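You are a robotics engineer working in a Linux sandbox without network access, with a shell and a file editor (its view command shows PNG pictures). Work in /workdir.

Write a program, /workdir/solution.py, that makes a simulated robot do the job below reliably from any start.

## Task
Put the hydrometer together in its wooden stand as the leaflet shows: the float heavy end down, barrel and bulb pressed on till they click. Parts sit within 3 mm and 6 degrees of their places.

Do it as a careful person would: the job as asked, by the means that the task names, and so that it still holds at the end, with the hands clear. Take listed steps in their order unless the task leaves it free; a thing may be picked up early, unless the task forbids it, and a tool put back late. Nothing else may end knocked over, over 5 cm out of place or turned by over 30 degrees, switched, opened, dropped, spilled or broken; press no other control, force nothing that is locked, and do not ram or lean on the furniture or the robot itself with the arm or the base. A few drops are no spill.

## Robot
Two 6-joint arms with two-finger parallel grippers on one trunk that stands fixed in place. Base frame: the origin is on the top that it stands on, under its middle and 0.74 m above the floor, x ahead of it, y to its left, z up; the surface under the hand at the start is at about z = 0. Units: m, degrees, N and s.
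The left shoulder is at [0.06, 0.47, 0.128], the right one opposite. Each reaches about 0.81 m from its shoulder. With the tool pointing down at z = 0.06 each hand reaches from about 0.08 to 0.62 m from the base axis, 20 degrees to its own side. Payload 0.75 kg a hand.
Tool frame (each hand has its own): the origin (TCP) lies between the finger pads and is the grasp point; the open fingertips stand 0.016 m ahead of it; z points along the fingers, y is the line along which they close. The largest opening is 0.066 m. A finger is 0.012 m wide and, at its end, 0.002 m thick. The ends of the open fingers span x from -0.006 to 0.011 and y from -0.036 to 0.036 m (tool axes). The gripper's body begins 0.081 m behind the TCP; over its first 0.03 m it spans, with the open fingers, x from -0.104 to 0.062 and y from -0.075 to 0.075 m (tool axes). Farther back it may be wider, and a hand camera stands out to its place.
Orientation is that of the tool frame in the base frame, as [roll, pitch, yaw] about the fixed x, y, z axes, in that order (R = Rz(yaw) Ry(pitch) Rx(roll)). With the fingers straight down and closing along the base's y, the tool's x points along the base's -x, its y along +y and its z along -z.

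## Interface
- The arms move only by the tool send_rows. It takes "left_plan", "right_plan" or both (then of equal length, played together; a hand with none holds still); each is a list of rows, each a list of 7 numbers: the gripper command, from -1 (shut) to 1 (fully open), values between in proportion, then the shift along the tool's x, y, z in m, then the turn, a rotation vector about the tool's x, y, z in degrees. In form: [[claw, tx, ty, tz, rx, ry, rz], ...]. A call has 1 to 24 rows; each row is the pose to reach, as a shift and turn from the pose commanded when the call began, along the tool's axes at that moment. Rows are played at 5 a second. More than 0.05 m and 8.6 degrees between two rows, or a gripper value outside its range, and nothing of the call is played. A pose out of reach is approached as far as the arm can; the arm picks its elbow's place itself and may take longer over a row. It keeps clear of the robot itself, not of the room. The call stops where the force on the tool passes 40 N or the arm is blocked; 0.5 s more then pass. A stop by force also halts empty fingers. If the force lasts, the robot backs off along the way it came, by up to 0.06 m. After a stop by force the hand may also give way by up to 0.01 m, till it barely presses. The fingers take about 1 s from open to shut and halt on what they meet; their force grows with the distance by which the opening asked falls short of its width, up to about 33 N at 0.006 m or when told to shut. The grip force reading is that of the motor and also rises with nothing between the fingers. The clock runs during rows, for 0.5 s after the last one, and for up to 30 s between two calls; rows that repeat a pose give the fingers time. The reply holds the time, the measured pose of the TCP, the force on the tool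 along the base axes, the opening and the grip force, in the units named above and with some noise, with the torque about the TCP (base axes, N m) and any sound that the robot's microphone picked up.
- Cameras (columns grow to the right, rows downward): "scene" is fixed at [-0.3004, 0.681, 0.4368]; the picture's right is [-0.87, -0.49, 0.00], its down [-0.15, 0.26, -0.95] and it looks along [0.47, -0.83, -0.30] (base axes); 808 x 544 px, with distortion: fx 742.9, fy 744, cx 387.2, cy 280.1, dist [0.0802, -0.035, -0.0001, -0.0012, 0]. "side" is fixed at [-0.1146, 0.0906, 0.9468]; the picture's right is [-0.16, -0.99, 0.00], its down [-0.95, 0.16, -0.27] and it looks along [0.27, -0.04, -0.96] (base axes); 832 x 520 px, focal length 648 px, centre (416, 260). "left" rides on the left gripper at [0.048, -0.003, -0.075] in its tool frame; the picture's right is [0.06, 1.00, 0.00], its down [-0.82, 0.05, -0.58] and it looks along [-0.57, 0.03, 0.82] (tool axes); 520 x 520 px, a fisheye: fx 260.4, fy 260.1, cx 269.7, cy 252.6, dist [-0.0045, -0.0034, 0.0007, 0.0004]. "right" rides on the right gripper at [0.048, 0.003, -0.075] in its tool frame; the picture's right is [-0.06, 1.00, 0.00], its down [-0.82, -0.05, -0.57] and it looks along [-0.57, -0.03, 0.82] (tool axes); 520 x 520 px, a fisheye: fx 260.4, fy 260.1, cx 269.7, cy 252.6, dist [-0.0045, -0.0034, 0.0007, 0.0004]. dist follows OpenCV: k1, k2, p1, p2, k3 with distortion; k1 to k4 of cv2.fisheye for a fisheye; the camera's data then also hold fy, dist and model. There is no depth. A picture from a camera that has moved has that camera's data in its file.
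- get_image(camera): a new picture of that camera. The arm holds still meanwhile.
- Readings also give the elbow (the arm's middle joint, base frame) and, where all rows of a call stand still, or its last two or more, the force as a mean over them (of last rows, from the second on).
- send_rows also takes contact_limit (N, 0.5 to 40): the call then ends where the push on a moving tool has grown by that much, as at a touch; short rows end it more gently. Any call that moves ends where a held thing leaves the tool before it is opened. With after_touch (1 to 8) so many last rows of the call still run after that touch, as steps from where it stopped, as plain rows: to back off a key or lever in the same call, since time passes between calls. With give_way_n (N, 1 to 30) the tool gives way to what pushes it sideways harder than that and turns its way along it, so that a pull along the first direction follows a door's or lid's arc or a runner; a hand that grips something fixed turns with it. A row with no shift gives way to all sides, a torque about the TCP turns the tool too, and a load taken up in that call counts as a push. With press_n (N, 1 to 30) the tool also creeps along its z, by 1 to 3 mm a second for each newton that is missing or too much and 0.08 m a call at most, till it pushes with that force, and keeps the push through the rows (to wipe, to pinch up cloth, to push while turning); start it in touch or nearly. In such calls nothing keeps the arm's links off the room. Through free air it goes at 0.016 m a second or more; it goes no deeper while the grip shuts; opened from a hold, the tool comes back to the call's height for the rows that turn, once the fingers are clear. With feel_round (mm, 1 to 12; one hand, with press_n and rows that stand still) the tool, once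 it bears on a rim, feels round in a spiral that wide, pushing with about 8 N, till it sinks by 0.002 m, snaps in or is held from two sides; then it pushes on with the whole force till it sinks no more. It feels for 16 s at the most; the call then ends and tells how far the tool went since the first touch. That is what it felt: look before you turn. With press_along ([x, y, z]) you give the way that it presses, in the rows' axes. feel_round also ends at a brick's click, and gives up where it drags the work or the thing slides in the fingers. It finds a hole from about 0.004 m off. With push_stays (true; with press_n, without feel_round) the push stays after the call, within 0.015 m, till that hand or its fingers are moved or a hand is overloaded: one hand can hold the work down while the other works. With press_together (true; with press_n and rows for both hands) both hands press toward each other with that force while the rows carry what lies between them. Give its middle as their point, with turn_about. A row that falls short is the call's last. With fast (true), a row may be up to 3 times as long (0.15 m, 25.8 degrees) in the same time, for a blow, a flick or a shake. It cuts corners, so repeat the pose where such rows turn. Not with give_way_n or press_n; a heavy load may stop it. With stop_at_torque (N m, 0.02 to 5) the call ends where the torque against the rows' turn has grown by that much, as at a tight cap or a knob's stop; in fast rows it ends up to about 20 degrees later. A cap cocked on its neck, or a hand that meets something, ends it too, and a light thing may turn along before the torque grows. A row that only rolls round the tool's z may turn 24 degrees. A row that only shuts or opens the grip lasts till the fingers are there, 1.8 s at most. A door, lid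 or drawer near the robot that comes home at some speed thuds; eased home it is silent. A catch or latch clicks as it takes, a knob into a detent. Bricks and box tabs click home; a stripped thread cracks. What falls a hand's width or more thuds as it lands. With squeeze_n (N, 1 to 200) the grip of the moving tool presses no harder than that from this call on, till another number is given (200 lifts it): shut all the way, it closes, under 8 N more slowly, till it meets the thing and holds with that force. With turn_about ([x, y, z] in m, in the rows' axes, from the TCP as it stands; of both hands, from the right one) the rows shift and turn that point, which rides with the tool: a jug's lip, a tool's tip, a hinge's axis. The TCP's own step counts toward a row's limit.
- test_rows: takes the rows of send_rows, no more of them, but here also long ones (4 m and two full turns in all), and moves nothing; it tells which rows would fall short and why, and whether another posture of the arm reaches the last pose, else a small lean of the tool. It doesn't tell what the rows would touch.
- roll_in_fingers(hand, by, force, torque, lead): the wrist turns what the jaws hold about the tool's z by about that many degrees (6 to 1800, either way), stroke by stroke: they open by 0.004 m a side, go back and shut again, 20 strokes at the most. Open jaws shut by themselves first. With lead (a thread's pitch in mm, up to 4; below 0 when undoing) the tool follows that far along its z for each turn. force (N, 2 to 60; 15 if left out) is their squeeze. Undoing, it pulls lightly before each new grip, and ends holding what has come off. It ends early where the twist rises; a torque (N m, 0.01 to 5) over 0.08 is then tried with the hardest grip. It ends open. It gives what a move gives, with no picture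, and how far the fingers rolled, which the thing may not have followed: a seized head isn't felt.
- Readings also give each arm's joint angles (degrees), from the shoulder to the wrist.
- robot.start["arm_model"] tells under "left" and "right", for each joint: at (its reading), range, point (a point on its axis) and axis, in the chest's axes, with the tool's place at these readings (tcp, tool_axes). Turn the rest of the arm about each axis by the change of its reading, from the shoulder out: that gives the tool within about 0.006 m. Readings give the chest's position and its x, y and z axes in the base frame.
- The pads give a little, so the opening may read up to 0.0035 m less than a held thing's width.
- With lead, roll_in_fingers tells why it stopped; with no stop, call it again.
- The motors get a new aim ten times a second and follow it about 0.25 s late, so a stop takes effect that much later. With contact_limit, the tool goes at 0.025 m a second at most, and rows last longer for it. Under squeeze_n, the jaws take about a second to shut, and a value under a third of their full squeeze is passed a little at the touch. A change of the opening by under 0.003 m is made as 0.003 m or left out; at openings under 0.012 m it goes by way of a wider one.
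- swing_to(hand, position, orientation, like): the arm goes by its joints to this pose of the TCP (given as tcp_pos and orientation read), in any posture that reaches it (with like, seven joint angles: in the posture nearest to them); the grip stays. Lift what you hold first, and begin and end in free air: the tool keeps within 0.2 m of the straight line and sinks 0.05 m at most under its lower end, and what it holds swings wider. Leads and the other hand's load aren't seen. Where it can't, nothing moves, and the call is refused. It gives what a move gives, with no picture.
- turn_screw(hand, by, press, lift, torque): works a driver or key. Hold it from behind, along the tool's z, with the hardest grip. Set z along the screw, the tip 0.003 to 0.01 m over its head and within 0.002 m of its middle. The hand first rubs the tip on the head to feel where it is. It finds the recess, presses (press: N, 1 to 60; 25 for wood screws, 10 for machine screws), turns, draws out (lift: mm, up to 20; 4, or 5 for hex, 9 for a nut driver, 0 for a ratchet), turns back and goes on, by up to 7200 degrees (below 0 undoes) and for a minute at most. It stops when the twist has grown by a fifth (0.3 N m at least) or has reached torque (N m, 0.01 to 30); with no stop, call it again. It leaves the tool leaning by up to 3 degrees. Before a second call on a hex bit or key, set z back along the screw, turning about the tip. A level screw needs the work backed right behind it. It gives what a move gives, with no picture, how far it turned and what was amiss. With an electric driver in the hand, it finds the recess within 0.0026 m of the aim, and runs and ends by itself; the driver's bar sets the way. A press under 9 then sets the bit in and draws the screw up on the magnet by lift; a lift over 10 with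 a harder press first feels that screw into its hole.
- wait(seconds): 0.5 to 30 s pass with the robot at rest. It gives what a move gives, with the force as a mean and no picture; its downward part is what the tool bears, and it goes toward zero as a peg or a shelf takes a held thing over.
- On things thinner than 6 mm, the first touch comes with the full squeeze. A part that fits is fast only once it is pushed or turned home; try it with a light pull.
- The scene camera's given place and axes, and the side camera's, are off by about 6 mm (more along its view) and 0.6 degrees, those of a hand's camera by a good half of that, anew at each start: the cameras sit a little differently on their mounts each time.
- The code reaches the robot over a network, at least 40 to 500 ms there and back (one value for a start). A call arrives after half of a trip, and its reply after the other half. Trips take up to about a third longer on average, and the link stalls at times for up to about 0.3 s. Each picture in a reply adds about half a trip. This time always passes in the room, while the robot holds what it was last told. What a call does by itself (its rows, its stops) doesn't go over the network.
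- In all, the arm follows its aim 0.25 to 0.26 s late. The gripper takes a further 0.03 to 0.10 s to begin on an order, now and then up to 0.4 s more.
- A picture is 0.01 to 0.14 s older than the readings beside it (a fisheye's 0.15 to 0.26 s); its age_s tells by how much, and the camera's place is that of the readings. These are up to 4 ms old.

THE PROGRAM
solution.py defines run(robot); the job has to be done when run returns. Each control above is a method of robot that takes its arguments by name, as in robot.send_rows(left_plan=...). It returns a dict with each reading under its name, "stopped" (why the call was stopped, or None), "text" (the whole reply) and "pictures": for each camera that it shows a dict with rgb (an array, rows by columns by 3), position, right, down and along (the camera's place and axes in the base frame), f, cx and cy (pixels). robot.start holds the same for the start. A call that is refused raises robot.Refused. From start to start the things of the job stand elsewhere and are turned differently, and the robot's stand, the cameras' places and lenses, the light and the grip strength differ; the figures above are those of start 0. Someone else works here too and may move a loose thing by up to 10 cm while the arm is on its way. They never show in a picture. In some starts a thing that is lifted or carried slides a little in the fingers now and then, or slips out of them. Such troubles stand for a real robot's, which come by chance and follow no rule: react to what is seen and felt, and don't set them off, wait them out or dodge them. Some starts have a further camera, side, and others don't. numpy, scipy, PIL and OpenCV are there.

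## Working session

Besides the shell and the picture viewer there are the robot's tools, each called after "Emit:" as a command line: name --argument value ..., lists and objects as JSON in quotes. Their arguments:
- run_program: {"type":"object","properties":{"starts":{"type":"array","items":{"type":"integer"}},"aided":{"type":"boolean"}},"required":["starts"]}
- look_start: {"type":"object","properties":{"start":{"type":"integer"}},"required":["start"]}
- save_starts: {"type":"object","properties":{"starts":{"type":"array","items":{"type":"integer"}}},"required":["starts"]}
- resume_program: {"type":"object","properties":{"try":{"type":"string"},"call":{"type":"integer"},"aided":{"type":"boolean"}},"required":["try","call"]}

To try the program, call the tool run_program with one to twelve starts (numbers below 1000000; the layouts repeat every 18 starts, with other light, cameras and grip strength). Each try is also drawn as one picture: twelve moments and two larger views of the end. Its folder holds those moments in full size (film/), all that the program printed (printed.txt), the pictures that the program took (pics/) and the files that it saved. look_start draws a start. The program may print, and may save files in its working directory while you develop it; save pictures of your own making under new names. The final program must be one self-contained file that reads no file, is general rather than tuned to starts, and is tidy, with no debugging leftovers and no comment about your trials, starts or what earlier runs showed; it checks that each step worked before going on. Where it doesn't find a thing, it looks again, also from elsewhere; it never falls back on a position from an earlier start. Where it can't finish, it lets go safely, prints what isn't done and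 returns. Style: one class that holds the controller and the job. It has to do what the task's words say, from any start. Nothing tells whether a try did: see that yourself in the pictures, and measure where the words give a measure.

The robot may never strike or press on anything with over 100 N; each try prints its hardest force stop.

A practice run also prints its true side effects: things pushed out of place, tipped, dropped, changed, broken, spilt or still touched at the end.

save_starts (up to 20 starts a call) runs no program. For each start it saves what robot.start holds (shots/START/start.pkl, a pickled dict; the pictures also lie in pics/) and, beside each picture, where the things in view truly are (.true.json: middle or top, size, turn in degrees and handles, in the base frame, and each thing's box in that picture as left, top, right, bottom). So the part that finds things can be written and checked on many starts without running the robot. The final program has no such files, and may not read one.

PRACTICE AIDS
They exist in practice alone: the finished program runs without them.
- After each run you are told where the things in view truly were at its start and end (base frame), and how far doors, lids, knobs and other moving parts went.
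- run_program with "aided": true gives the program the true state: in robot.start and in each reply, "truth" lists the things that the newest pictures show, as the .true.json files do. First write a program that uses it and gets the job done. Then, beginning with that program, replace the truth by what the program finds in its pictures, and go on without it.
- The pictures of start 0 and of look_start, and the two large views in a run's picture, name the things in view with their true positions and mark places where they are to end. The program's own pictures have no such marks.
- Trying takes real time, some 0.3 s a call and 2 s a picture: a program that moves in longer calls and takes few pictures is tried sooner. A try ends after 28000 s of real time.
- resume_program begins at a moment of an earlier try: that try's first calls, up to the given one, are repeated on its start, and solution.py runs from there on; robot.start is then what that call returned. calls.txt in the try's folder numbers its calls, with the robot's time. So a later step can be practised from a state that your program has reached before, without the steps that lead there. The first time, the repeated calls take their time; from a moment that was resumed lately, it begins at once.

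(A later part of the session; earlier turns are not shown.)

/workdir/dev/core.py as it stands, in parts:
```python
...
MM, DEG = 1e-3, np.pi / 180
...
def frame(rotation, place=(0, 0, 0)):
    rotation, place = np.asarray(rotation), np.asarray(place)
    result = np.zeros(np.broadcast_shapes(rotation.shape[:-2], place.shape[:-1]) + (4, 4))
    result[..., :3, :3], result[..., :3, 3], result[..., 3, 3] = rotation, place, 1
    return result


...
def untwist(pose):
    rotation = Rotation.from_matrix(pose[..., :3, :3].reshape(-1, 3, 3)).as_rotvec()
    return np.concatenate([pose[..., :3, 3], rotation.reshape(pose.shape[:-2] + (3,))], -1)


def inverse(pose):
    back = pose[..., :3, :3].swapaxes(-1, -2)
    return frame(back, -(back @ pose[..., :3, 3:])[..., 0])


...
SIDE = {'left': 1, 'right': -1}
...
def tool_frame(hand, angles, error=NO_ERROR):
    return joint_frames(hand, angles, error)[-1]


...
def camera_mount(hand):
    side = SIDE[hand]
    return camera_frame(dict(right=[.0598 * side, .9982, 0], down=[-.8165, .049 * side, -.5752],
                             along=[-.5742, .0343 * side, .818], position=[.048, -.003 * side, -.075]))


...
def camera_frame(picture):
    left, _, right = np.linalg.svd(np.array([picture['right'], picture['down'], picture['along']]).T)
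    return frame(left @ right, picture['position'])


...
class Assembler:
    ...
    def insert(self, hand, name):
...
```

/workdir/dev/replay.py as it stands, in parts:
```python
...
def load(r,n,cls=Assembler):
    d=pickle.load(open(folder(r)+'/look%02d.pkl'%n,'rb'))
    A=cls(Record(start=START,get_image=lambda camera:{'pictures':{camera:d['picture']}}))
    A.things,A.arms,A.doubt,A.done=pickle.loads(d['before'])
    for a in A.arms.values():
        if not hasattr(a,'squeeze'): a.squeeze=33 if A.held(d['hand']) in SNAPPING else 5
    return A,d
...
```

```bash
cd /workdir; cat > dev/mount1.py <<'EOF'
import sys,glob,pickle; sys.path.insert(0,'/workdir/dev')
from core import *
np.set_printoptions(precision=2,suppress=True,linewidth=200)
for run in sys.argv[1:]:
    print(run)
    for f in sorted(glob.glob('/workdir/runs/%s/look*.pkl'%run))[::2]:
        d=pickle.load(open(f,'rb')); things,arms,doubt,done=pickle.loads(d['before']); h=d['hand']; a=arms[h]
        T=tool_frame(h,a.angles); C=camera_frame(d['picture'])
        e=untwist(inverse(a.stated_mount)@inverse(T)@C)
        W=C[:3,3]-(T@a.stated_mount)[:3,3]
        print(f[-10:],h,'tool-frame mount',(inverse(T)@C)[:3,3]/MM,'rot',e[3:]/DEG,'world',W/MM, 'q',a.angles/DEG)
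    print({h:a.stated_mount[:3,3]/MM for h,a in arms.items()})
EOF
python dev/mount1.py 023_start139 023_start133
```

```text
023_start139
look01.pkl left tool-frame mount [ 48.78  -3.17 -74.95] rot [ 0.03 -0.02 -0.02] world [-0.86  0.41  0.08] q [-66.73  -4.7   90.12   4.05 104.98  23.91]
look03.pkl left tool-frame mount [ 48.65  -2.22 -75.03] rot [0.   0.01 0.05] world [-0.29  0.08  0.06] q [-66.14  -1.62  84.8    3.01  96.27 -65.88]
look05.pkl right tool-frame mount [ 47.25   2.48 -75.25] rot [-0.01 -0.02  0.05] world [1.33 0.38 0.11] q [ 72.41  22.99  51.88  -3.38 107.98 -18.55]
look07.pkl left tool-frame mount [ 47.48  -3.29 -74.57] rot [-0.03  0.02 -0.01] world [-0.94  1.01  0.09] q [-49.26  -8.29 107.5  -19.7  100.38 131.68]
look09.pkl left tool-frame mount [ 47.74  -3.41 -74.92] rot [-0.01 -0.04 -0.02] world [-1.17  0.46  0.19] q [-47.62   0.9  119.69 -25.42  62.47 104.65]
look11.pkl left tool-frame mount [ 47.8   -3.62 -74.7 ] rot [-0.08 -0.01  0.02] world [-1.32  0.61 -0.03] q [-51.59   5.95 123.16 -28.23  53.56 105.99]
look13.pkl left tool-frame mount [ 47.97  -3.61 -74.95] rot [-0.04 -0.02 -0.  ] world [-1.31  0.33  0.2 ] q [-67.35  16.13  94.28 -23.15  58.96  61.95]
look15.pkl left tool-frame mount [ 48.05  -3.54 -74.88] rot [-0.02  0.01 -0.06] world [-1.23  0.33  0.11] q [-67.03  17.35  96.53 -24.4   55.7   63.91]
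look17.pkl left tool-frame mount [ 47.33  -3.09 -74.46] rot [-0.04  0.01  0.03] world [-0.8   1.1   0.26] q [-57.18  -9.93 119.06 -22.41 102.44 143.06]
look19.pkl left tool-frame mount [ 47.44  -3.19 -74.52] rot [-0.08  0.    0.01] world [-0.63  1.16  0.27] q [-61.53 -10.29 127.93 -24.63  94.33 142.93]
look21.pkl left tool-frame mount [ 48.27  -3.24 -75.16] rot [-0.05  0.05  0.04] world [-0.93  0.19  0.15] q [-69.54  -1.47 100.62 -21.44  45.39  40.03]
look23.pkl left tool-frame mount [ 48.18  -3.67 -75.03] rot [-0.01  0.04  0.01] world [-1.38  0.09  0.09] q [-69.32  -1.05 104.19 -23.26  41.82  42.28]
look25.pkl right tool-frame mount [ 48.02   2.08 -75.72] rot [-0.03 -0.03  0.06] world [ 0.6   1.76 -0.02] q [  34.82   32.84   86.82   19.96  100.94 -149.15]
look27.pkl right tool-frame mount [ 47.63   2.08 -75.46] rot [-0.06  0.04  0.05] world [0.14 1.75 0.09] q [  37.49   31.66   96.36   21.53   92.26 -150.5 ]
look29.pkl right tool-frame mount [ 47.15   1.8  -74.92] rot [-0.09  0.04  0.06] world [ 1.24  1.66 -0.07] q [ 67.91  19.84  65.35  18.41  84.71 -60.65]
look31.pkl right tool-frame mount [ 47.26   2.08 -75.19] rot [-0.03  0.03  0.  ] world [1.16 1.33 0.11] q [ 67.5   20.66  68.11  19.25  82.19 -61.7 ]
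look33.pkl right tool-frame mount [ 47.9    2.08 -75.28] rot [-0.03  0.02  0.04] world [ 0.78  1.58 -0.11] q [  47.72    9.07   96.8    20.09   88.1  -118.3 ]
look35.pkl right tool-frame mount [ 47.78   2.01 -75.43] rot [0.   0.04 0.02] world [0.73 1.67 0.08] q [  50.64   10.59  104.43   20.93   78.74 -119.57]
look37.pkl right tool-frame mount [ 47.27   1.92 -75.1 ] rot [-0.05 -0.    0.02] world [1.13 1.56 0.04] q [ 67.33  30.97  31.36  20.32 108.52 -57.87]
look39.pkl right tool-frame mount [ 47.31   1.95 -75.22] rot [-0.05  0.02  0.07] world [1.17 1.48 0.12] q [ 67.27  26.72  43.48  19.88 101.26 -60.37]
look41.pkl right tool-frame mount [ 47.44   1.97 -75.04] rot [-0.03 -0.03  0.03] world [ 1.2   1.42 -0.09] q [ 67.25  21.75  65.32  20.02  85.25 -65.82]
look43.pkl right tool-frame mount [ 47.48   2.   -75.33] rot [-0.01  0.05  0.02] world [1.31 1.25 0.21] q [ 64.77  18.72  60.77  20.24  91.43 -64.61]
look45.pkl right tool-frame mount [ 47.53   2.86 -75.66] rot [ 0.01 -0.    0.05] world [ 0.99 -0.25  0.34] q [ 69.6   19.79 104.09   8.25  84.67   8.62]
look47.pkl right tool-frame mount [ 47.67   3.03 -75.88] rot [-0.03 -0.03  0.06] world [ 0.85 -0.17  0.61] q [ 70.21  17.11 104.94   8.15  86.86   9.53]
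look49.pkl right tool-frame mount [ 47.19   2.31 -74.45] rot [0.   0.02 0.09] world [ 1.42  0.96 -0.17] q [ 68.09   1.5   95.88  28.02  43.66 -41.51]
look51.pkl right tool-frame mount [ 46.71   2.32 -74.53] rot [-0.02  0.04  0.09] world [1.37 1.24 0.21] q [ 68.11   1.93  95.67  27.79  44.15 -41.5 ]
look53.pkl right tool-frame mount [ 47.08   2.79 -74.42] rot [-0.03  0.05  0.1 ] world [ 0.93  1.01 -0.12] q [ 68.28   1.41  95.93  27.63  43.62 -41.02]
look55.pkl right tool-frame mount [ 46.92   2.42 -74.33] rot [-0.02  0.03  0.09] world [ 1.29  1.22 -0.06] q [ 68.38   1.32  96.12  27.36  43.22 -40.79]
look57.pkl right tool-frame mount [ 47.     2.3  -74.51] rot [-0.01  0.05  0.06] world [1.44 1.01 0.01] q [ 68.6    1.32  96.01  26.35  42.9  -38.97]
look59.pkl right tool-frame mount [ 46.87   2.39 -74.51] rot [0.   0.04 0.09] world [1.37 1.07 0.11] q [ 68.62   0.68  97.03  25.75  41.56 -37.98]
look61.pkl right tool-frame mount [ 46.91   2.27 -74.56] rot [-0.02  0.03  0.06] world [1.5  0.99 0.12] q [ 69.23   0.5   97.6   24.73  40.64 -36.28]
look63.pkl right tool-frame mount [ 46.78   2.59 -74.22] rot [0.   0.03 0.06] world [ 1.19  1.3  -0.02] q [ 69.69   0.54  97.11  23.39  40.38 -34.27]
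look65.pkl right tool-frame mount [ 46.59   2.13 -74.41] rot [-0.05  0.05  0.06] world [1.66 1.29 0.26] q [ 70.05   0.19  97.5   22.29  39.97 -32.86]
look67.pkl right tool-frame mount [ 46.81   2.27 -74.58] rot [-0.02  0.01  0.09] world [1.51 1.02 0.22] q [ 70.09   0.56  99.55  24.    37.66 -35.29]
look69.pkl right tool-frame mount [ 47.27   2.43 -74.21] rot [0.01 0.06 0.1 ] world [ 1.28  1.07 -0.39] q [ 68.03   1.23  96.18  28.99  43.32 -42.48]
look71.pkl right tool-frame mount [ 46.82   2.52 -74.62] rot [-0.03  0.04  0.05] world [1.2  1.07 0.21] q [ 67.99   1.    97.44  28.99  42.47 -42.3 ]
look73.pkl right tool-frame mount [ 46.87   2.37 -74.43] rot [-0.01 -0.    0.1 ] world [1.35 1.17 0.07] q [ 68.1    0.98  98.74  29.45  40.61 -43.18]
look75.pkl right tool-frame mount [ 46.97   2.51 -74.28] rot [-0.04  0.03  0.08] world [ 1.21  1.2  -0.09] q [ 68.59   0.75  99.67  29.86  38.92 -43.36]
look77.pkl right tool-frame mount [ 47.03   2.58 -74.42] rot [-0.04  0.04  0.06] world [ 1.16  1.04 -0.06] q [ 68.87   0.85  98.81  27.99  39.62 -40.61]
look79.pkl right tool-frame mount [ 46.86   2.38 -74.1 ] rot [-0.    0.01  0.12] world [ 1.36  1.38 -0.16] q [ 68.63   0.37  97.23  26.37  41.5  -38.47]
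look81.pkl right tool-frame mount [ 47.01   2.22 -74.34] rot [-0.01  0.02  0.06] world [ 1.53  1.11 -0.1 ] q [ 68.97   0.61  97.5   26.68  40.71 -38.56]
look83.pkl right tool-frame mount [ 46.82   2.3  -74.54] rot [-0.03 -0.01  0.07] world [1.47 1.06 0.17] q [ 69.13   0.32  97.72  25.11  40.61 -36.52]
look85.pkl right tool-frame mount [ 47.     2.52 -74.32] rot [-0.01  0.01  0.09] world [ 1.25  1.09 -0.11] q [ 69.42   0.11  97.91  24.77  40.28 -36.12]
look87.pkl right tool-frame mount [ 46.91   2.44 -74.45] rot [-0.02  0.02  0.1 ] world [1.26 1.14 0.04] q [ 68.03   0.9   97.39  29.75  42.09 -42.99]
look89.pkl right tool-frame mount [ 47.     2.56 -74.61] rot [0.02 0.06 0.07] world [1.17 0.94 0.08] q [ 68.26   1.    96.61  27.69  42.66 -40.68]
look91.pkl right tool-frame mount [ 46.8    2.16 -74.35] rot [0.01 0.1  0.09] world [1.55 1.29 0.05] q [ 68.31   0.57  97.7   28.24  41.95 -41.14]
look93.pkl right tool-frame mount [ 46.91   2.42 -74.66] rot [-0.01  0.01  0.07] world [1.33 0.94 0.19] q [ 68.48   0.78  96.86  27.07  41.63 -39.38]
look95.pkl right tool-frame mount [ 47.23   2.5  -74.65] rot [0.04 0.04 0.1 ] world [ 1.27  0.73 -0.08] q [ 66.18  -6.44 102.14  26.79  45.68 -39.98]
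look97.pkl left tool-frame mount [ 47.59  -3.58 -74.74] rot [-0.06 -0.01 -0.01] world [-1.46  0.37  0.13] q [-54.22   9.99  73.58 -26.65  90.46  80.24]
{'left': array([ 48.36,  -2.31, -74.96]), 'right': array([ 47.62,   3.81, -75.17])}
023_start133
look01.pkl left tool-frame mount [ 48.32  -2.23 -74.85] rot [-0.    0.01 -0.02] world [0.38 1.03 0.02] q [-66.77  -4.77  90.14   4.13 105.08  24.  ]
look03.pkl left tool-frame mount [ 47.52  -2.56 -74.93] rot [-0.02  0.05  0.02] world [-0.21  0.05 -0.12] q [-67.54   0.77  81.91   3.91  97.41 -69.69]
look05.pkl right tool-frame mount [ 48.38   2.7  -75.14] rot [ 0.04  0.04 -0.06] world [-0.32 -1.04 -0.13] q [ 72.47  21.36  53.28  -5.39 105.38 -19.45]
look07.pkl right tool-frame mount [ 48.34   3.86 -75.31] rot [-0.03 -0.02  0.07] world [ 0.97 -1.47 -0.33] q [  57.58  -10.43  108.4    19.48   98.44 -124.21]
look09.pkl right tool-frame mount [ 48.5    3.1  -75.67] rot [0.04 0.07 0.1 ] world [ 0.73 -1.2  -0.23] q [ 61.99  54.74  35.99  30.07  90.03 -90.84]
ook100.pkl left tool-frame mount [ 48.12  -2.4  -75.38] rot [-0.04  0.02  0.03] world [ 0.57  0.64 -0.32] q [-71.15   3.53  93.3  -37.35  53.73  60.95]
ook102.pkl left tool-frame mount [ 48.21  -2.11 -75.22] rot [-0.05 -0.    0.03] world [ 0.81  0.47 -0.49] q [-71.48   3.29  93.6  -36.89  53.17  60.17]
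ook104.pkl left tool-frame mount [ 48.29  -2.29 -75.43] rot [-0.02  0.    0.  ] world [ 0.73  0.75 -0.38] q [-66.74  -1.49  96.38 -37.02  58.87  62.06]
ook106.pkl left tool-frame mount [ 48.37  -2.65 -75.18] rot [-0.05  0.06  0.03] world [ 0.67  0.78 -0.33] q [-63.97  10.01  73.98 -24.26  86.94  68.07]
look12.pkl right tool-frame mount [ 48.46   3.29 -75.37] rot [0.   0.04 0.03] world [ 0.47 -1.29 -0.44] q [ 64.86  56.02  36.43  30.59  89.11 -88.46]
look14.pkl right tool-frame mount [ 48.18   3.23 -75.61] rot [-0.01  0.07  0.05] world [ 0.37 -1.19 -0.06] q [ 70.07  20.77  91.11  31.7   70.01 -92.25]
look16.pkl right tool-frame mount [ 48.35   3.3  -75.63] rot [-0.01  0.06  0.04] world [ 0.48 -1.33 -0.11] q [ 65.54  20.25  91.87  31.12  73.06 -95.79]
look18.pkl right tool-frame mount [ 48.02   3.48 -75.52] rot [-0.05  0.    0.04] world [ 1.09 -0.76 -0.09] q [  63.8   -11.31  122.83   18.32   95.32 -140.96]
look20.pkl right tool-frame mount [ 47.89   3.54 -75.03] rot [-0.04  0.01  0.02] world [ 0.76 -1.   -0.41] q [  65.34  -15.02  118.58   19.39  102.59 -135.92]
look22.pkl right tool-frame mount [ 48.71   2.73 -75.6 ] rot [-0.01  0.03  0.05] world [ 0.77 -1.15 -0.44] q [ 70.45   8.96  87.23  30.16  72.66 -74.53]
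look24.pkl right tool-frame mount [ 48.33   2.93 -75.56] rot [0.01 0.01 0.07] world [ 0.37 -1.07 -0.29] q [ 64.44   6.44  87.24  31.75  78.03 -78.67]
look26.pkl right tool-frame mount [ 48.17   3.43 -75.35] rot [-0.    0.    0.07] world [ 0.7  -1.06 -0.44] q [  57.47   39.43   80.81   32.5    90.16 -132.85]
look28.pkl right tool-frame mount [ 47.9    3.6  -75.52] rot [-0.02  0.06  0.06] world [ 0.64 -1.22 -0.12] q [  58.89   37.31   83.27   33.44   90.39 -131.64]
look30.pkl right tool-frame mount [ 48.37   3.5  -75.49] rot [-0.02  0.05  0.11] world [ 0.34 -1.47 -0.35] q [ 69.23  14.23  79.09  31.45  83.39 -85.58]
look32.pkl right tool-frame mount [ 48.4    3.04 -75.7 ] rot [0.03 0.02 0.1 ] world [ 0.67 -1.13 -0.16] q [ 64.36  13.81  77.38  31.22  88.18 -87.85]
look34.pkl left tool-frame mount [ 48.34  -3.15 -75.17] rot [-0.06  0.04  0.01] world [ 0.66  0.84 -0.49] q [-68.37   4.5  116.09 -40.4   67.98 108.36]
look36.pkl left tool-frame mount [ 48.14  -2.59 -75.39] rot [-0.08  0.02  0.04] world [ 0.83  0.31 -0.21] q [-71.09   1.6  113.39 -38.73  70.23 102.36]
look38.pkl left tool-frame mount [ 48.23  -2.77 -75.22] rot [-0.04  0.    0.04] world [ 0.75  0.46 -0.39] q [-67.83  27.58  46.69 -37.62 104.28  80.86]
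look40.pkl left tool-frame mount [ 48.4   -2.96 -75.04] rot [-0.06  0.01  0.04] world [ 0.7   0.66 -0.64] q [-68.08  24.3   66.58 -36.26  90.94  90.73]
look42.pkl left tool-frame mount [ 48.46  -2.74 -75.07] rot [-0.06  0.02  0.02] world [ 0.85  0.48 -0.64] q [-63.91  26.94  55.33 -36.23 100.83  88.28]
look44.pkl left tool-frame mount [ 48.31  -2.24 -74.96] rot [-0.01 -0.02  0.05] world [-0.18  0.93  0.52] q [-49.61  14.15 114.77   7.01  83.78   4.05]
look46.pkl left tool-frame mount [ 48.09  -2.25 -75.06] rot [-0.04 -0.01 -0.  ] world [-0.06  0.73  0.48] q [-49.46  10.65 116.5    6.87  85.66   4.48]
look48.pkl left tool-frame mount [ 48.25  -2.31 -75.24] rot [-0.03 -0.01 -0.  ] world [ 0.66  0.57 -0.52] q [-69.72   5.42  91.17 -39.2   57.45  63.16]
look50.pkl left tool-frame mount [ 47.96  -2.51 -75.33] rot [-0.08  0.02  0.  ] world [ 0.42  0.55 -0.25] q [-69.87   5.31  91.94 -39.3   56.49  63.3 ]
look52.pkl left tool-frame mount [ 47.99  -2.28 -75.25] rot [-0.   -0.    0.04] world [ 0.61  0.4  -0.32] q [-71.04   4.8   91.52 -37.22  56.03  61.65]
look54.pkl left tool-frame mount [ 48.07  -2.35 -75.34] rot [-0.08  0.04  0.04] world [ 0.6   0.55 -0.31] q [-70.97   4.72  92.02 -37.44  55.37  61.75]
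look56.pkl left tool-frame mount [ 48.04  -2.39 -75.22] rot [-0.07  0.02  0.05] world [ 0.52  0.47 -0.38] q [-70.98   4.72  92.1  -37.67  55.41  62.3 ]
look58.pkl left tool-frame mount [ 48.1   -2.61 -75.01] rot [-0.05  0.06  0.  ] world [ 0.28  0.48 -0.57] q [-71.12   4.32  92.17 -37.13  55.02  61.39]
look60.pkl left tool-frame mount [ 48.3   -2.43 -75.07] rot [-0.06 -0.01  0.03] world [ 0.52  0.56 -0.67] q [-71.22   4.19  92.69 -37.23  54.47  61.07]
look62.pkl left tool-frame mount [ 48.13  -2.23 -75.32] rot [-0.07  0.06  0.02] world [ 0.71  0.53 -0.37] q [-71.37   3.82  92.9  -36.82  54.05  60.57]
look64.pkl left tool-frame mount [ 48.03  -2.28 -75.11] rot [-0.07  0.    0.02] world [ 0.57  0.36 -0.45] q [-71.49   3.62  93.29 -36.86  53.32  60.46]
look66.pkl left tool-frame mount [ 48.16  -2.33 -75.33] rot [-0.1   0.04 -0.  ] world [ 0.64  0.6  -0.39] q [-71.65   3.66  95.17 -37.62  51.51  62.41]
look68.pkl left tool-frame mount [ 48.09  -2.47 -75.16] rot [-0.06  0.02  0.03] world [ 0.44  0.5  -0.46] q [-70.96   4.28  92.3  -37.58  55.21  62.08]
look70.pkl left tool-frame mount [ 48.12  -2.5  -75.37] rot [-0.06  0.08  0.01] world [ 0.49  0.67 -0.33] q [-70.84   4.63  92.49 -37.54  54.93  62.07]
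look72.pkl left tool-frame mount [ 48.29  -2.35 -75.3 ] rot [-0.05  0.03  0.03] world [ 0.67  0.65 -0.5 ] q [-70.96   3.96  92.6  -38.17  54.82  62.67]
look74.pkl left tool-frame mount [ 48.17  -2.34 -75.17] rot [-0.07  0.03  0.02] world [ 0.59  0.5  -0.51] q [-71.02   3.82  93.07 -37.64  54.4   61.92]
look76.pkl left tool-frame mount [ 47.87  -2.43 -75.35] rot [-0.1   0.05  0.  ] world [ 0.46  0.47 -0.17] q [-71.19   3.85  93.32 -37.41  53.88  61.6 ]
look78.pkl left tool-frame mount [ 47.94  -2.28 -75.09] rot [-0.09  0.04  0.  ] world [ 0.53  0.29 -0.39] q [-71.31   3.51  93.65 -37.01  53.25  60.41]
look80.pkl left tool-frame mount [ 48.15  -2.45 -75.42] rot [-0.05  0.02 -0.02] world [ 0.55  0.7  -0.32] q [-71.4    3.61  93.12 -36.85  53.59  60.07]
look82.pkl left tool-frame mount [ 47.99  -2.38 -74.98] rot [-0.08  0.    0.05] world [ 0.43  0.3  -0.52] q [-71.66   3.16  93.77 -36.48  52.78  59.47]
look84.pkl left tool-frame mount [ 48.11  -2.61 -75.14] rot [-0.07  0.03  0.04] world [ 0.3   0.58 -0.5 ] q [-71.9    3.11  94.08 -36.06  52.11  59.18]
look86.pkl left tool-frame mount [ 48.06  -2.5  -75.19] rot [-0.06  0.05  0.01] world [ 0.39  0.53 -0.42] q [-71.55   3.31  95.65 -37.74  51.11  61.2 ]
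look88.pkl left tool-frame mount [ 48.16  -2.45 -75.19] rot [-0.05  0.01  0.04] world [ 0.5   0.55 -0.48] q [-71.02   4.34  92.12 -37.53  55.21  62.3 ]
look90.pkl left tool-frame mount [ 48.04  -2.61 -75.27] rot [-0.07  0.04  0.03] world [ 0.33  0.6  -0.35] q [-70.91   4.08  93.35 -38.1   54.52  62.74]
look92.pkl left tool-frame mount [ 48.26  -2.58 -75.18] rot [-0.05 -0.04 -0.  ] world [ 0.42  0.67 -0.57] q [-71.19   4.01  94.47 -38.2   53.03  63.45]
look94.pkl left tool-frame mount [ 48.06  -2.37 -75.46] rot [-0.07  0.01  0.01] world [ 0.62  0.63 -0.23] q [-71.05   3.8   92.88 -37.6   54.54  62.16]
look96.pkl left tool-frame mount [ 48.43  -2.45 -74.99] rot [-0.05 -0.05 -0.01] world [ 0.52  0.61 -0.82] q [-71.15   3.92  92.78 -37.1   54.49  60.88]
look98.pkl left tool-frame mount [ 48.31  -2.09 -75.52] rot [-0.05  0.03 -0.  ] world [ 0.97  0.7  -0.35] q [-71.11   3.66  93.32 -37.3   53.99  61.5 ]
{'left': array([ 47.3 ,  -2.61, -75.03]), 'right': array([ 47.35,   2.37, -75.27])}
```

```bash
cd /workdir; cat > dev/mount2.py <<'EOF'
import sys,glob,pickle; sys.path.insert(0,'/workdir/dev')
from core import *
np.set_printoptions(precision=2,suppress=True,linewidth=200)
for run in sorted(glob.glob('/workdir/runs/023_*')):
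    rows={'left':[], 'right':[]}
    last=None
    for f in sorted(glob.glob(run+'/look*.pkl'),key=lambda f:int(f.split('look')[1][:-4])):
        d=pickle.load(open(f,'rb')); things,arms,doubt,done=pickle.loads(d['before']); h=d['hand']; a=arms[h]
        T=tool_frame(h,a.angles); C=camera_frame(d['picture'])
        e=untwist(inverse(camera_mount(h))@inverse(T)@C)
        rows[h].append((T,C,e))
    for h,r in rows.items():
        A=np.concatenate([np.c_[T[:3,:3],np.eye(3)] for T,C,e in r]); y=np.concatenate([C[:3,3]-T[:3,3] for T,C,e in r])
        s=np.linalg.lstsq(A,y,rcond=None)[0]; res=(A@s-y).reshape(-1,3)
        W=np.array([C[:3,3]-(T@camera_mount(h))[:3,3] for T,C,e in r])
        print(run[-3:],h[0],len(r),'mount',s[:3]/MM,'bias',s[3:]/MM,'res',res.std(0)/MM,'| nominal: bias',W.mean(0)/MM,'res',W.std(0)/MM,'rot',np.mean([e[3:] for T,C,e in r],0)/DEG,np.std([e[3:] for T,C,e in r],0)/DEG)
EOF
python dev/mount2.py; python - <<'EOF'
import pickle
d=pickle.load(open('/workdir/runs/023_start139/look20.pkl','rb'))['picture']; print({k:v.tolist() if hasattr(v,'tolist') else v for k,v in d.items() if k!='rgb'})
EOF
```

```text
127 l 19 mount [ 48.11  -2.92 -74.24] bias [0.41 0.34 0.61] res [0.14 0.12 0.25] | nominal: bias [ 0.3   0.28 -0.14] res [0.17 0.17 0.24] rot [0.01 0.03 0.01] [0.06 0.03 0.03]
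127 r 4 mount [ 48.09   3.04 -74.27] bias [ 0.72 -0.26  0.81] res [0.1  0.11 0.11] | nominal: bias [ 0.61 -0.35  0.1 ] res [0.16 0.13 0.11] rot [ 0.   -0.02  0.01] [0.04 0.05 0.04]
128 l 34 mount [ 47.99  -2.87 -74.6 ] bias [-0.06 -0.67  0.35] res [0.16 0.16 0.19] | nominal: bias [-0.13 -0.82  0.03] res [0.2  0.23 0.2 ] rot [-0.02  0.02  0.02] [0.04 0.05 0.04]
128 r 21 mount [ 47.96   2.94 -74.69] bias [-0.89 -0.17  0.6 ] res [0.14 0.14 0.14] | nominal: bias [-1.   -0.09  0.35] res [0.18 0.16 0.15] rot [0.05 0.01 0.04] [0.04 0.04 0.04]
129 l 26 mount [ 47.95  -2.89 -74.68] bias [0.36 0.28 0.21] res [0.14 0.2  0.16] | nominal: bias [0.27 0.15 0.06] res [0.18 0.27 0.23] rot [-0.02  0.02 -0.01] [0.02 0.03 0.02]
129 r 39 mount [ 47.97   2.85 -74.93] bias [ 0.52 -0.3   0.21] res [0.17 0.16 0.21] | nominal: bias [ 0.53 -0.16  0.17] res [0.17 0.17 0.21] rot [0.   0.01 0.03] [0.03 0.05 0.03]
130 l 11 mount [ 48.12  -3.02 -74.06] bias [-0.58 -0.13  0.8 ] res [0.13 0.14 0.15] | nominal: bias [-0.68  0.03 -0.12] res [0.17 0.11 0.16] rot [ 0.02 -0.07  0.04] [0.02 0.04 0.04]
130 r 12 mount [ 48.19   2.92 -74.63] bias [-0.28  0.96  0.58] res [0.13 0.15 0.12] | nominal: bias [-0.23  0.97  0.18] res [0.14 0.2  0.13] rot [-0.02 -0.07  0.03] [0.01 0.05 0.03]
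131 l 23 mount [ 48.05  -2.88 -74.5 ] bias [ 0.17 -0.55  0.42] res [0.12 0.13 0.15] | nominal: bias [ 0.1  -0.7  -0.01] res [0.22 0.17 0.17] rot [0.01 0.01 0.  ] [0.02 0.03 0.02]
131 r 177 mount [ 48.02   2.8  -74.62] bias [-0.76 -0.48  0.62] res [0.15 0.16 0.2 ] | nominal: bias [-0.59 -0.15  0.48] res [0.17 0.2  0.21] rot [ 0.01 -0.01 -0.  ] [0.03 0.04 0.02]
132 l 11 mount [ 49.72  -2.97 -73.55] bias [-0.01 -0.5  -0.03] res [0.14 0.16 0.28] | nominal: bias [ 0.28 -0.27 -1.97] res [0.73 0.8  0.37] rot [0.   0.01 0.  ] [0.05 0.03 0.04]
132 r 13 mount [ 47.95   2.84 -75.01] bias [-0.89 -0.28  0.21] res [0.14 0.21 0.14] | nominal: bias [-0.84 -0.16  0.23] res [0.15 0.23 0.14] rot [-0.01  0.01  0.02] [0.02 0.03 0.02]
133 l 77 mount [ 48.03  -2.79 -74.63] bias [0.52 0.27 0.32] res [0.16 0.14 0.14] | nominal: bias [0.57 0.02 0.04] res [0.17 0.21 0.15] rot [-0.03  0.   -0.01] [0.02 0.03 0.02]
133 r 29 mount [ 47.9    2.9  -74.74] bias [ 0.59 -0.61  0.48] res [0.16 0.14 0.15] | nominal: bias [ 0.45 -0.48  0.29] res [0.18 0.17 0.16] rot [-0.01  0.    0.04] [0.03 0.03 0.03]
134 l 3 mount [ 47.83  -2.96 -75.95] bias [-0.14 -0.33 -0.87] res [0.06 0.02 0.08] | nominal: bias [-0.09 -0.5   0.06] res [0.09 0.16 0.06] rot [-0.01 -0.02  0.05] [0.02 0.01 0.04]
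134 r 7 mount [ 47.96   2.87 -74.54] bias [-0.9  -0.09  0.63] res [0.19 0.07 0.1 ] | nominal: bias [-1.   -0.04  0.22] res [0.25 0.16 0.1 ] rot [ 0.01 -0.05  0.06] [0.03 0.04 0.01]
136 l 23 mount [ 48.14  -2.96 -74.27] bias [ 0.   -0.53  0.58] res [0.16 0.17 0.16] | nominal: bias [-0.37 -0.54 -0.04] res [0.22 0.18 0.17] rot [ 0.02 -0.   -0.07] [0.03 0.03 0.04]
136 r 4 mount [ 47.77   2.8  -75.28] bias [-0.56 -0.07 -0.23] res [0.12 0.12 0.18] | nominal: bias [-0.42  0.06  0.05] res [0.2  0.23 0.14] rot [-0.01  0.04 -0.07] [0.04 0.1  0.15]
137 l 29 mount [ 47.94  -2.82 -74.67] bias [-0.63  0.26  0.25] res [0.16 0.15 0.15] | nominal: bias [-0.59  0.06 -0.01] res [0.22 0.17 0.16] rot [-0.08 -0.04  0.02] [0.04 0.03 0.06]
137 r 92 mount [ 47.9    2.92 -74.63] bias [0.15 0.97 0.55] res [0.18 0.12 0.16] | nominal: bias [0.11 1.27 0.63] res [0.19 0.15 0.26] rot [ 0.08 -0.06  0.04] [0.04 0.04 0.04]
138 l 31 mount [ 48.03  -2.91 -74.55] bias [-0.41 -0.51  0.36] res [0.14 0.13 0.16] | nominal: bias [-0.43 -0.6  -0.07] res [0.18 0.16 0.16] rot [-0.04  0.08  0.03] [0.06 0.03 0.03]
138 r 32 mount [ 47.87   2.9  -74.6 ] bias [-0.73  0.21  0.54] res [0.17 0.17 0.21] | nominal: bias [-0.75  0.48  0.31] res [0.19 0.26 0.25] rot [ 0.09  0.06 -0.02] [0.05 0.08 0.06]
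139 l 21 mount [ 48.07  -2.81 -74.57] bias [-0.59  0.48  0.38] res [0.15 0.1  0.13] | nominal: bias [-0.57  0.34 -0.02] res [0.21 0.18 0.13] rot [-0.    0.03 -0.05] [0.03 0.02 0.03]
139 r 76 mount [ 47.93   2.89 -74.63] bias [0.44 0.85 0.58] res [0.15 0.14 0.18] | nominal: bias [0.47 1.09 0.34] res [0.18 0.21 0.19] rot [-0.    0.04  0.01] [0.03 0.03 0.03]
{'position': [0.1487, 0.2535, 0.2243], 'right': [-0.2831, -0.9573, -0.0577], 'down': [-0.2709, 0.022, 0.9623], 'along': [-0.9201, 0.288, -0.2655], 'f': 260.4, 'cx': 269.7, 'cy': 252.6, 'fy': 260.1, 'dist': [-0.0045, -0.0034, 0.0007, 0.0004], 'model': 'fisheye', 'age_s': 0.223}
```

```bash
cd /workdir; cat > dev/mount3.py <<'EOF'
import sys,glob,pickle; sys.path.insert(0,'/workdir/dev')
from core import *
np.set_printoptions(precision=2,suppress=True,linewidth=200)
for f in sorted(glob.glob('/workdir/shots/*/start.pkl'),key=lambda f:int(f.split('/')[-2])):
    s=pickle.load(open(f,'rb')); out=[]
    for h in SIDE:
        T=frame(Rotation.from_euler('xyz',s[h+'_orientation'],degrees=True).as_matrix(),s[h+'_tcp_pos'])
        sign=-SIDE[h]; q=np.radians(s[h+'_joint angles'])[[0,1,3,4,5,6]]*[sign,1,1,sign,1,sign]
        C=camera_frame(s['pictures'][h]); M=inverse(T)@C; M2=inverse(tool_frame(h,q))@C
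        out+= [M[:3,3]/MM, M2[:3,3]/MM, untwist(inverse(camera_mount(h))@M)[3:]/DEG]
    print(f.split('/')[-2],*out, s['chest position'])
for f in sorted(glob.glob('/workdir/runs/023_start132/look*.pkl')):
        d=pickle.load(open(f,'rb')); things,arms,doubt,done=pickle.loads(d['before']); h=d['hand']; a=arms[h]
        T=tool_frame(h,a.angles); C=camera_frame(d['picture'])
        print(f[-10:],h,(inverse(T)@C)[:3,3]/MM,a.stated_mount[:3,3]/MM,a.angles/DEG)
EOF
python dev/mount3.py
```

```text
0 [ 48.34  -2.92 -74.73] [ 48.61  -3.   -75.12] [ 0.03 -0.09  0.  ] [ 48.44   3.65 -75.23] [ 48.46   3.61 -75.18] [ 0.06 -0.04 -0.04] [-0.0001, 0.0, 0.1279]
1 [ 47.74  -2.47 -74.83] [ 47.75  -2.35 -74.94] [ 0.02  0.03 -0.17] [ 47.14   2.83 -74.93] [ 47.58   2.91 -75.17] [ 0.01  0.03 -0.05] [-0.0001, 0.0001, 0.1279]
2 [ 47.77  -2.73 -74.94] [ 47.76  -2.95 -74.89] [-0.02 -0.02  0.05] [ 47.67   2.33 -75.14] [ 47.88   2.3  -75.34] [ 0.05 -0.03  0.08] [0.0001, 0.0, 0.128]
3 [ 48.54  -2.76 -74.52] [ 48.49  -3.3  -74.38] [ 0.01 -0.09 -0.11] [ 48.17   3.35 -75.15] [ 48.5    3.54 -74.94] [ 0.   -0.02 -0.19] [0.0001, 0.0001, 0.128]
4 [ 47.24  -2.99 -74.75] [ 47.19  -2.8  -75.18] [-0.    0.07  0.09] [ 47.85   2.11 -75.31] [ 47.55   2.29 -75.67] [0.08 0.13 0.09] [0.0001, -0.0001, 0.128]
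5 [ 48.33  -2.88 -74.54] [ 48.46  -3.07 -74.47] [ 0.   -0.04  0.09] [ 48.17   3.72 -75.13] [ 48.22   3.98 -74.89] [ 0.04 -0.04  0.02] [-0.0001, -0.0001, 0.1279]
6 [ 48.5   -3.51 -74.82] [ 48.25  -3.35 -75.11] [-0.02  0.12 -0.03] [ 48.96   2.74 -75.3 ] [ 48.86   2.92 -75.44] [ 0.05  0.12 -0.  ] [-0.0, 0.0, 0.128]
7 [ 48.21  -2.21 -75.04] [ 47.82  -2.57 -74.74] [ 0.07 -0.02 -0.02] [ 47.08   2.94 -74.86] [ 47.02   3.06 -75.08] [ 0.07 -0.01 -0.1 ] [0.0002, 0.0001, 0.128]
8 [ 47.64  -3.37 -74.96] [ 47.22  -3.59 -75.05] [ 0.04 -0.02 -0.05] [ 48.14   2.39 -75.03] [ 48.32   2.44 -74.97] [ 0.05 -0.06 -0.07] [0.0002, 0.0001, 0.1281]
9 [ 47.53  -3.2  -74.84] [ 47.37  -2.77 -75.26] [0.01 0.05 0.05] [ 48.35   1.9  -75.1 ] [ 48.56   2.13 -75.11] [0.01 0.04 0.08] [0.0001, 0.0001, 0.1278]
10 [ 48.55  -3.2  -75.02] [ 48.54  -3.34 -75.16] [-0.07  0.04  0.05] [ 48.84   3.2  -75.23] [ 48.95   3.11 -75.38] [-0.12  0.05  0.07] [-0.0, 0.0001, 0.128]
11 [ 47.67  -2.35 -74.84] [ 47.75  -2.34 -74.67] [-0.02 -0.03 -0.06] [ 47.24   2.33 -75.12] [ 47.25   2.39 -75.18] [-0.01 -0.02 -0.03] [-0.0002, 0.0001, 0.1278]
12 [ 48.28  -2.31 -74.92] [ 48.38  -2.48 -74.85] [-0.02  0.02 -0.09] [ 47.57   3.32 -75.06] [ 47.76   3.54 -75.06] [ 0.01 -0.   -0.1 ] [-0.0001, -0.0001, 0.128]
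13 [ 48.37  -3.05 -74.84] [ 48.56  -3.05 -75.29] [-0.05  0.1   0.  ] [ 48.13   3.63 -75.03] [ 47.78   3.62 -74.85] [-0.02  0.11 -0.03] [0.0, 0.0001, 0.128]
14 [ 48.36  -3.5  -75.05] [ 48.59  -3.78 -74.7 ] [-0.03  0.06 -0.06] [ 49.08   3.11 -75.22] [ 48.79   3.2  -75.11] [-0.03  0.08 -0.07] [0.0001, -0.0001, 0.128]
15 [ 48.21  -3.12 -74.92] [ 48.02  -2.88 -75.32] [ 0.07 -0.02  0.1 ] [ 48.07   3.61 -75.04] [ 48.18   3.65 -75.22] [ 0.09 -0.1   0.06] [0.0001, -0.0001, 0.1278]
16 [ 48.25  -3.23 -74.93] [ 48.16  -3.55 -74.85] [-0.05  0.01  0.02] [ 48.85   2.61 -75.4 ] [ 49.03   2.85 -75.14] [0.03 0.   0.06] [-0.0001, 0.0, 0.1279]
17 [ 47.05  -2.89 -75.13] [ 47.2   -2.86 -74.79] [-0.09 -0.07  0.03] [ 47.24   2.13 -75.22] [ 47.13   2.08 -75.37] [-0.03 -0.05  0.01] [0.0, 0.0, 0.1282]
18 [ 48.74  -3.15 -75.12] [ 48.45  -3.   -74.95] [-0.06  0.04 -0.05] [ 48.2    3.29 -75.05] [ 48.19   3.56 -75.56] [-0.04  0.08 -0.08] [0.0, 0.0, 0.1282]
19 [ 47.63  -3.5  -75.14] [ 47.62  -3.38 -74.86] [-0.02  0.06 -0.09] [ 48.48   2.15 -75.33] [ 48.56   2.33 -75.56] [-0.13  0.04 -0.11] [0.0001, 0.0, 0.128]
20 [ 48.34  -2.58 -74.76] [ 48.16  -2.43 -75.09] [-0.12 -0.01  0.05] [ 47.78   3.48 -75.24] [ 47.56   3.28 -75.14] [-0.11  0.01 -0.01] [-0.0, 0.0001, 0.1279]
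21 [ 47.54  -2.45 -74.82] [ 47.23  -2.64 -75.14] [-0.03 -0.05  0.03] [ 47.34   2.26 -75.02] [ 47.39   2.33 -75.54] [ 0.02 -0.02 -0.01] [-0.0, -0.0, 0.1278]
22 [ 47.46  -2.6  -74.55] [ 47.59  -2.63 -74.76] [ 0.02  0.03 -0.04] [ 47.54   2.58 -74.92] [ 47.54   2.83 -74.92] [ 0.03  0.07 -0.02] [0.0001, 0.0002, 0.1281]
23 [ 47.63  -3.47 -75.05] [ 47.49  -3.14 -74.94] [-0.02  0.01 -0.06] [ 48.45   2.38 -75.11] [ 48.28   2.51 -75.03] [-0.04 -0.03 -0.04] [0.0001, 0.0001, 0.128]
24 [ 48.45  -2.87 -74.84] [ 48.66  -2.53 -74.66] [-0.03  0.07  0.13] [ 48.19   3.47 -75.43] [ 48.04   3.59 -75.4 ] [0.02 0.08 0.1 ] [0.0001, 0.0, 0.128]
25 [ 47.41  -2.61 -74.95] [ 47.53  -2.51 -75.  ] [-0.01 -0.    0.08] [ 47.08   2.41 -75.15] [ 46.8    2.4  -75.34] [-0.03 -0.01  0.09] [-0.0002, 0.0, 0.1281]
26 [ 48.67  -2.76 -75.33] [ 48.5   -2.76 -75.42] [-0.05 -0.07 -0.14] [ 48.14   3.58 -75.35] [ 47.75   3.57 -75.15] [-0.05 -0.07 -0.11] [0.0, 0.0001, 0.128]
27 [ 47.9   -2.28 -74.11] [ 47.69  -2.19 -74.2 ] [0.1  0.03 0.02] [ 47.74   3.58 -75.33] [ 47.71   3.83 -75.28] [ 0.14  0.12 -0.02] [-0.0002, 0.0001, 0.128]
28 [ 48.35  -2.6  -75.01] [ 48.39  -2.73 -74.66] [-0.06  0.08  0.05] [ 48.07   3.6  -75.16] [ 48.01   3.82 -74.62] [-0.09  0.05  0.03] [-0.0, 0.0001, 0.128]
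29 [ 47.94  -3.11 -74.81] [ 47.73  -3.3  -74.42] [0.03 0.02 0.06] [ 48.47   2.75 -74.94] [ 48.82   3.   -74.76] [-0.03 -0.04  0.01] [0.0, 0.0, 0.1279]
30 [ 47.38  -2.76 -74.53] [ 47.33  -2.72 -75.05] [ 0.09 -0.02  0.07] [ 47.68   2.03 -75.24] [ 47.67   2.08 -75.15] [ 0.07 -0.07  0.01] [0.0, 0.0001, 0.1279]
31 [ 48.63  -2.71 -74.72] [ 48.56  -2.59 -74.67] [-0.04  0.04  0.07] [ 48.27   3.63 -75.45] [ 48.35   3.91 -75.43] [-0.07 -0.03  0.1 ] [-0.0, 0.0, 0.1281]
32 [ 47.84  -2.5  -74.73] [ 48.13  -2.47 -74.74] [0.06 0.04 0.05] [ 47.24   2.98 -75.03] [ 47.2    3.12 -75.26] [0.03 0.05 0.05] [-0.0, -0.0, 0.1278]
33 [ 47.7   -3.5  -75.02] [ 47.47  -3.36 -74.39] [ 0.02  0.09 -0.05] [ 48.38   2.79 -75.01] [ 48.44   2.79 -75.21] [ 0.02 -0.03 -0.03] [-0.0001, 0.0001, 0.1281]
34 [ 48.85  -3.13 -74.82] [ 48.99  -2.98 -75.39] [ 0.06  0.   -0.03] [ 48.51   3.36 -74.94] [ 48.17   3.58 -75.02] [ 0.01  0.05 -0.02] [0.0001, 0.0001, 0.128]
35 [ 47.64  -3.45 -75.03] [ 47.37  -3.51 -74.62] [-0.07 -0.07  0.03] [ 48.81   2.27 -75.19] [ 48.81   2.47 -75.55] [-0.05 -0.09  0.09] [-0.0001, 0.0001, 0.128]
500 [ 47.    -3.08 -75.12] [ 47.57  -3.09 -75.52] [ 0.03  0.08 -0.06] [ 47.74   2.19 -75.31] [ 47.79   2.2  -75.41] [-0.   -0.01 -0.05] [0.0002, 0.0, 0.1279]
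501 [ 47.41  -3.19 -74.93] [ 47.3   -3.34 -74.81] [ 0.1   0.05 -0.07] [ 48.05   2.13 -75.  ] [ 48.09   2.28 -75.18] [ 0.12  0.01 -0.01] [0.0001, -0.0, 0.1279]
look01.pkl left [ 49.15  -2.82 -73.55] [ 50.03  -3.48 -73.41] [-66.74  -5.05  90.55   4.12 104.83  23.91]
look02.pkl left [ 49.35  -3.07 -73.65] [ 50.03  -3.48 -73.41] [-73.2   20.78  54.22  -0.58 103.96  16.9 ]
look03.pkl left [ 49.9   -3.5  -72.89] [ 50.03  -3.48 -73.41] [-66.31  -0.91  83.47  -0.96  95.84 -68.92]
look04.pkl right [ 48.45   3.67 -75.13] [ 48.82   2.53 -74.97] [ 67.1   -4.89  90.34  -4.28 105.17 -23.64]
look05.pkl right [ 48.1    3.78 -75.51] [ 48.82   2.53 -74.97] [ 74.15  21.19  54.45  -2.2  103.16 -16.97]
look06.pkl right [ 48.71   2.59 -75.01] [ 48.82   2.53 -74.97] [67.63 -1.06 83.57 -2.9  95.58 66.69]
look07.pkl left [ 49.69  -2.72 -73.48] [ 50.03  -3.48 -73.41] [-51.5   -6.02 104.61 -24.11  99.19 125.87]
look08.pkl right [ 47.19   3.38 -74.8 ] [ 48.82   2.53 -74.97] [  22.8    -6.02  104.77   15.71  103.44 -141.75]
look09.pkl right [ 47.09   2.73 -75.01] [ 48.82   2.53 -74.97] [  34.51  -11.19  104.25    8.72  101.55 -145.49]
look10.pkl right [ 47.49   3.64 -75.27] [ 48.82   2.53 -74.97] [ 62.84  51.21  41.21  27.43  87.83 -92.87]
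look11.pkl right [ 47.05   3.63 -74.7 ] [ 48.82   2.53 -74.97] [ 64.03  51.34  45.1   27.82  83.13 -93.42]
look12.pkl right [ 47.48   3.74 -74.89] [ 48.82   2.53 -74.97] [ 65.31  51.37  48.17  27.85  79.45 -94.  ]
look13.pkl right [ 47.2    3.54 -75.03] [ 48.82   2.53 -74.97] [ 65.37  49.99  44.91  27.44  83.27 -91.67]
look14.pkl right [ 47.36   3.62 -74.8 ] [ 48.82   2.53 -74.97] [ 70.42  18.97  90.6   28.82  70.55 -93.25]
look15.pkl right [ 47.15   3.36 -74.76] [ 48.82   2.53 -74.97] [ 70.29  19.79  91.61  28.86  69.23 -94.47]
look16.pkl right [ 46.99   3.34 -74.72] [ 48.82   2.53 -74.97] [ 70.38  20.61  93.19  28.89  67.01 -95.37]
look17.pkl right [ 47.25   3.29 -74.93] [ 48.82   2.53 -74.97] [ 66.1   18.51  92.53  28.28  72.   -96.25]
look18.pkl left [ 49.85  -2.52 -73.34] [ 50.03  -3.48 -73.41] [-59.15  -7.81 113.46 -21.8  100.62 140.26]
look19.pkl left [ 50.    -2.65 -73.85] [ 50.03  -3.48 -73.41] [-60.86  -8.94 119.76 -22.23  95.49 141.01]
look20.pkl left [ 49.69  -2.44 -73.59] [ 50.03  -3.48 -73.41] [-62.42  -9.54 123.64 -22.87  91.64 141.19]
look21.pkl left [ 49.87  -2.26 -73.96] [ 50.03  -3.48 -73.41] [-62.47 -13.12 116.23 -24.11 101.92 137.58]
look22.pkl left [ 49.82  -2.32 -73.4 ] [ 50.03  -3.48 -73.41] [-70.52  44.37  28.43 -36.5  115.72  96.14]
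look23.pkl left [ 49.51  -2.69 -73.98] [ 50.03  -3.48 -73.41] [-70.24  43.18  33.01 -35.58 112.84  98.3 ]
look24.pkl left [ 49.78  -2.3  -73.47] [ 50.03  -3.48 -73.41] [-70.25  42.33  34.99 -35.03 111.79  99.13]
```

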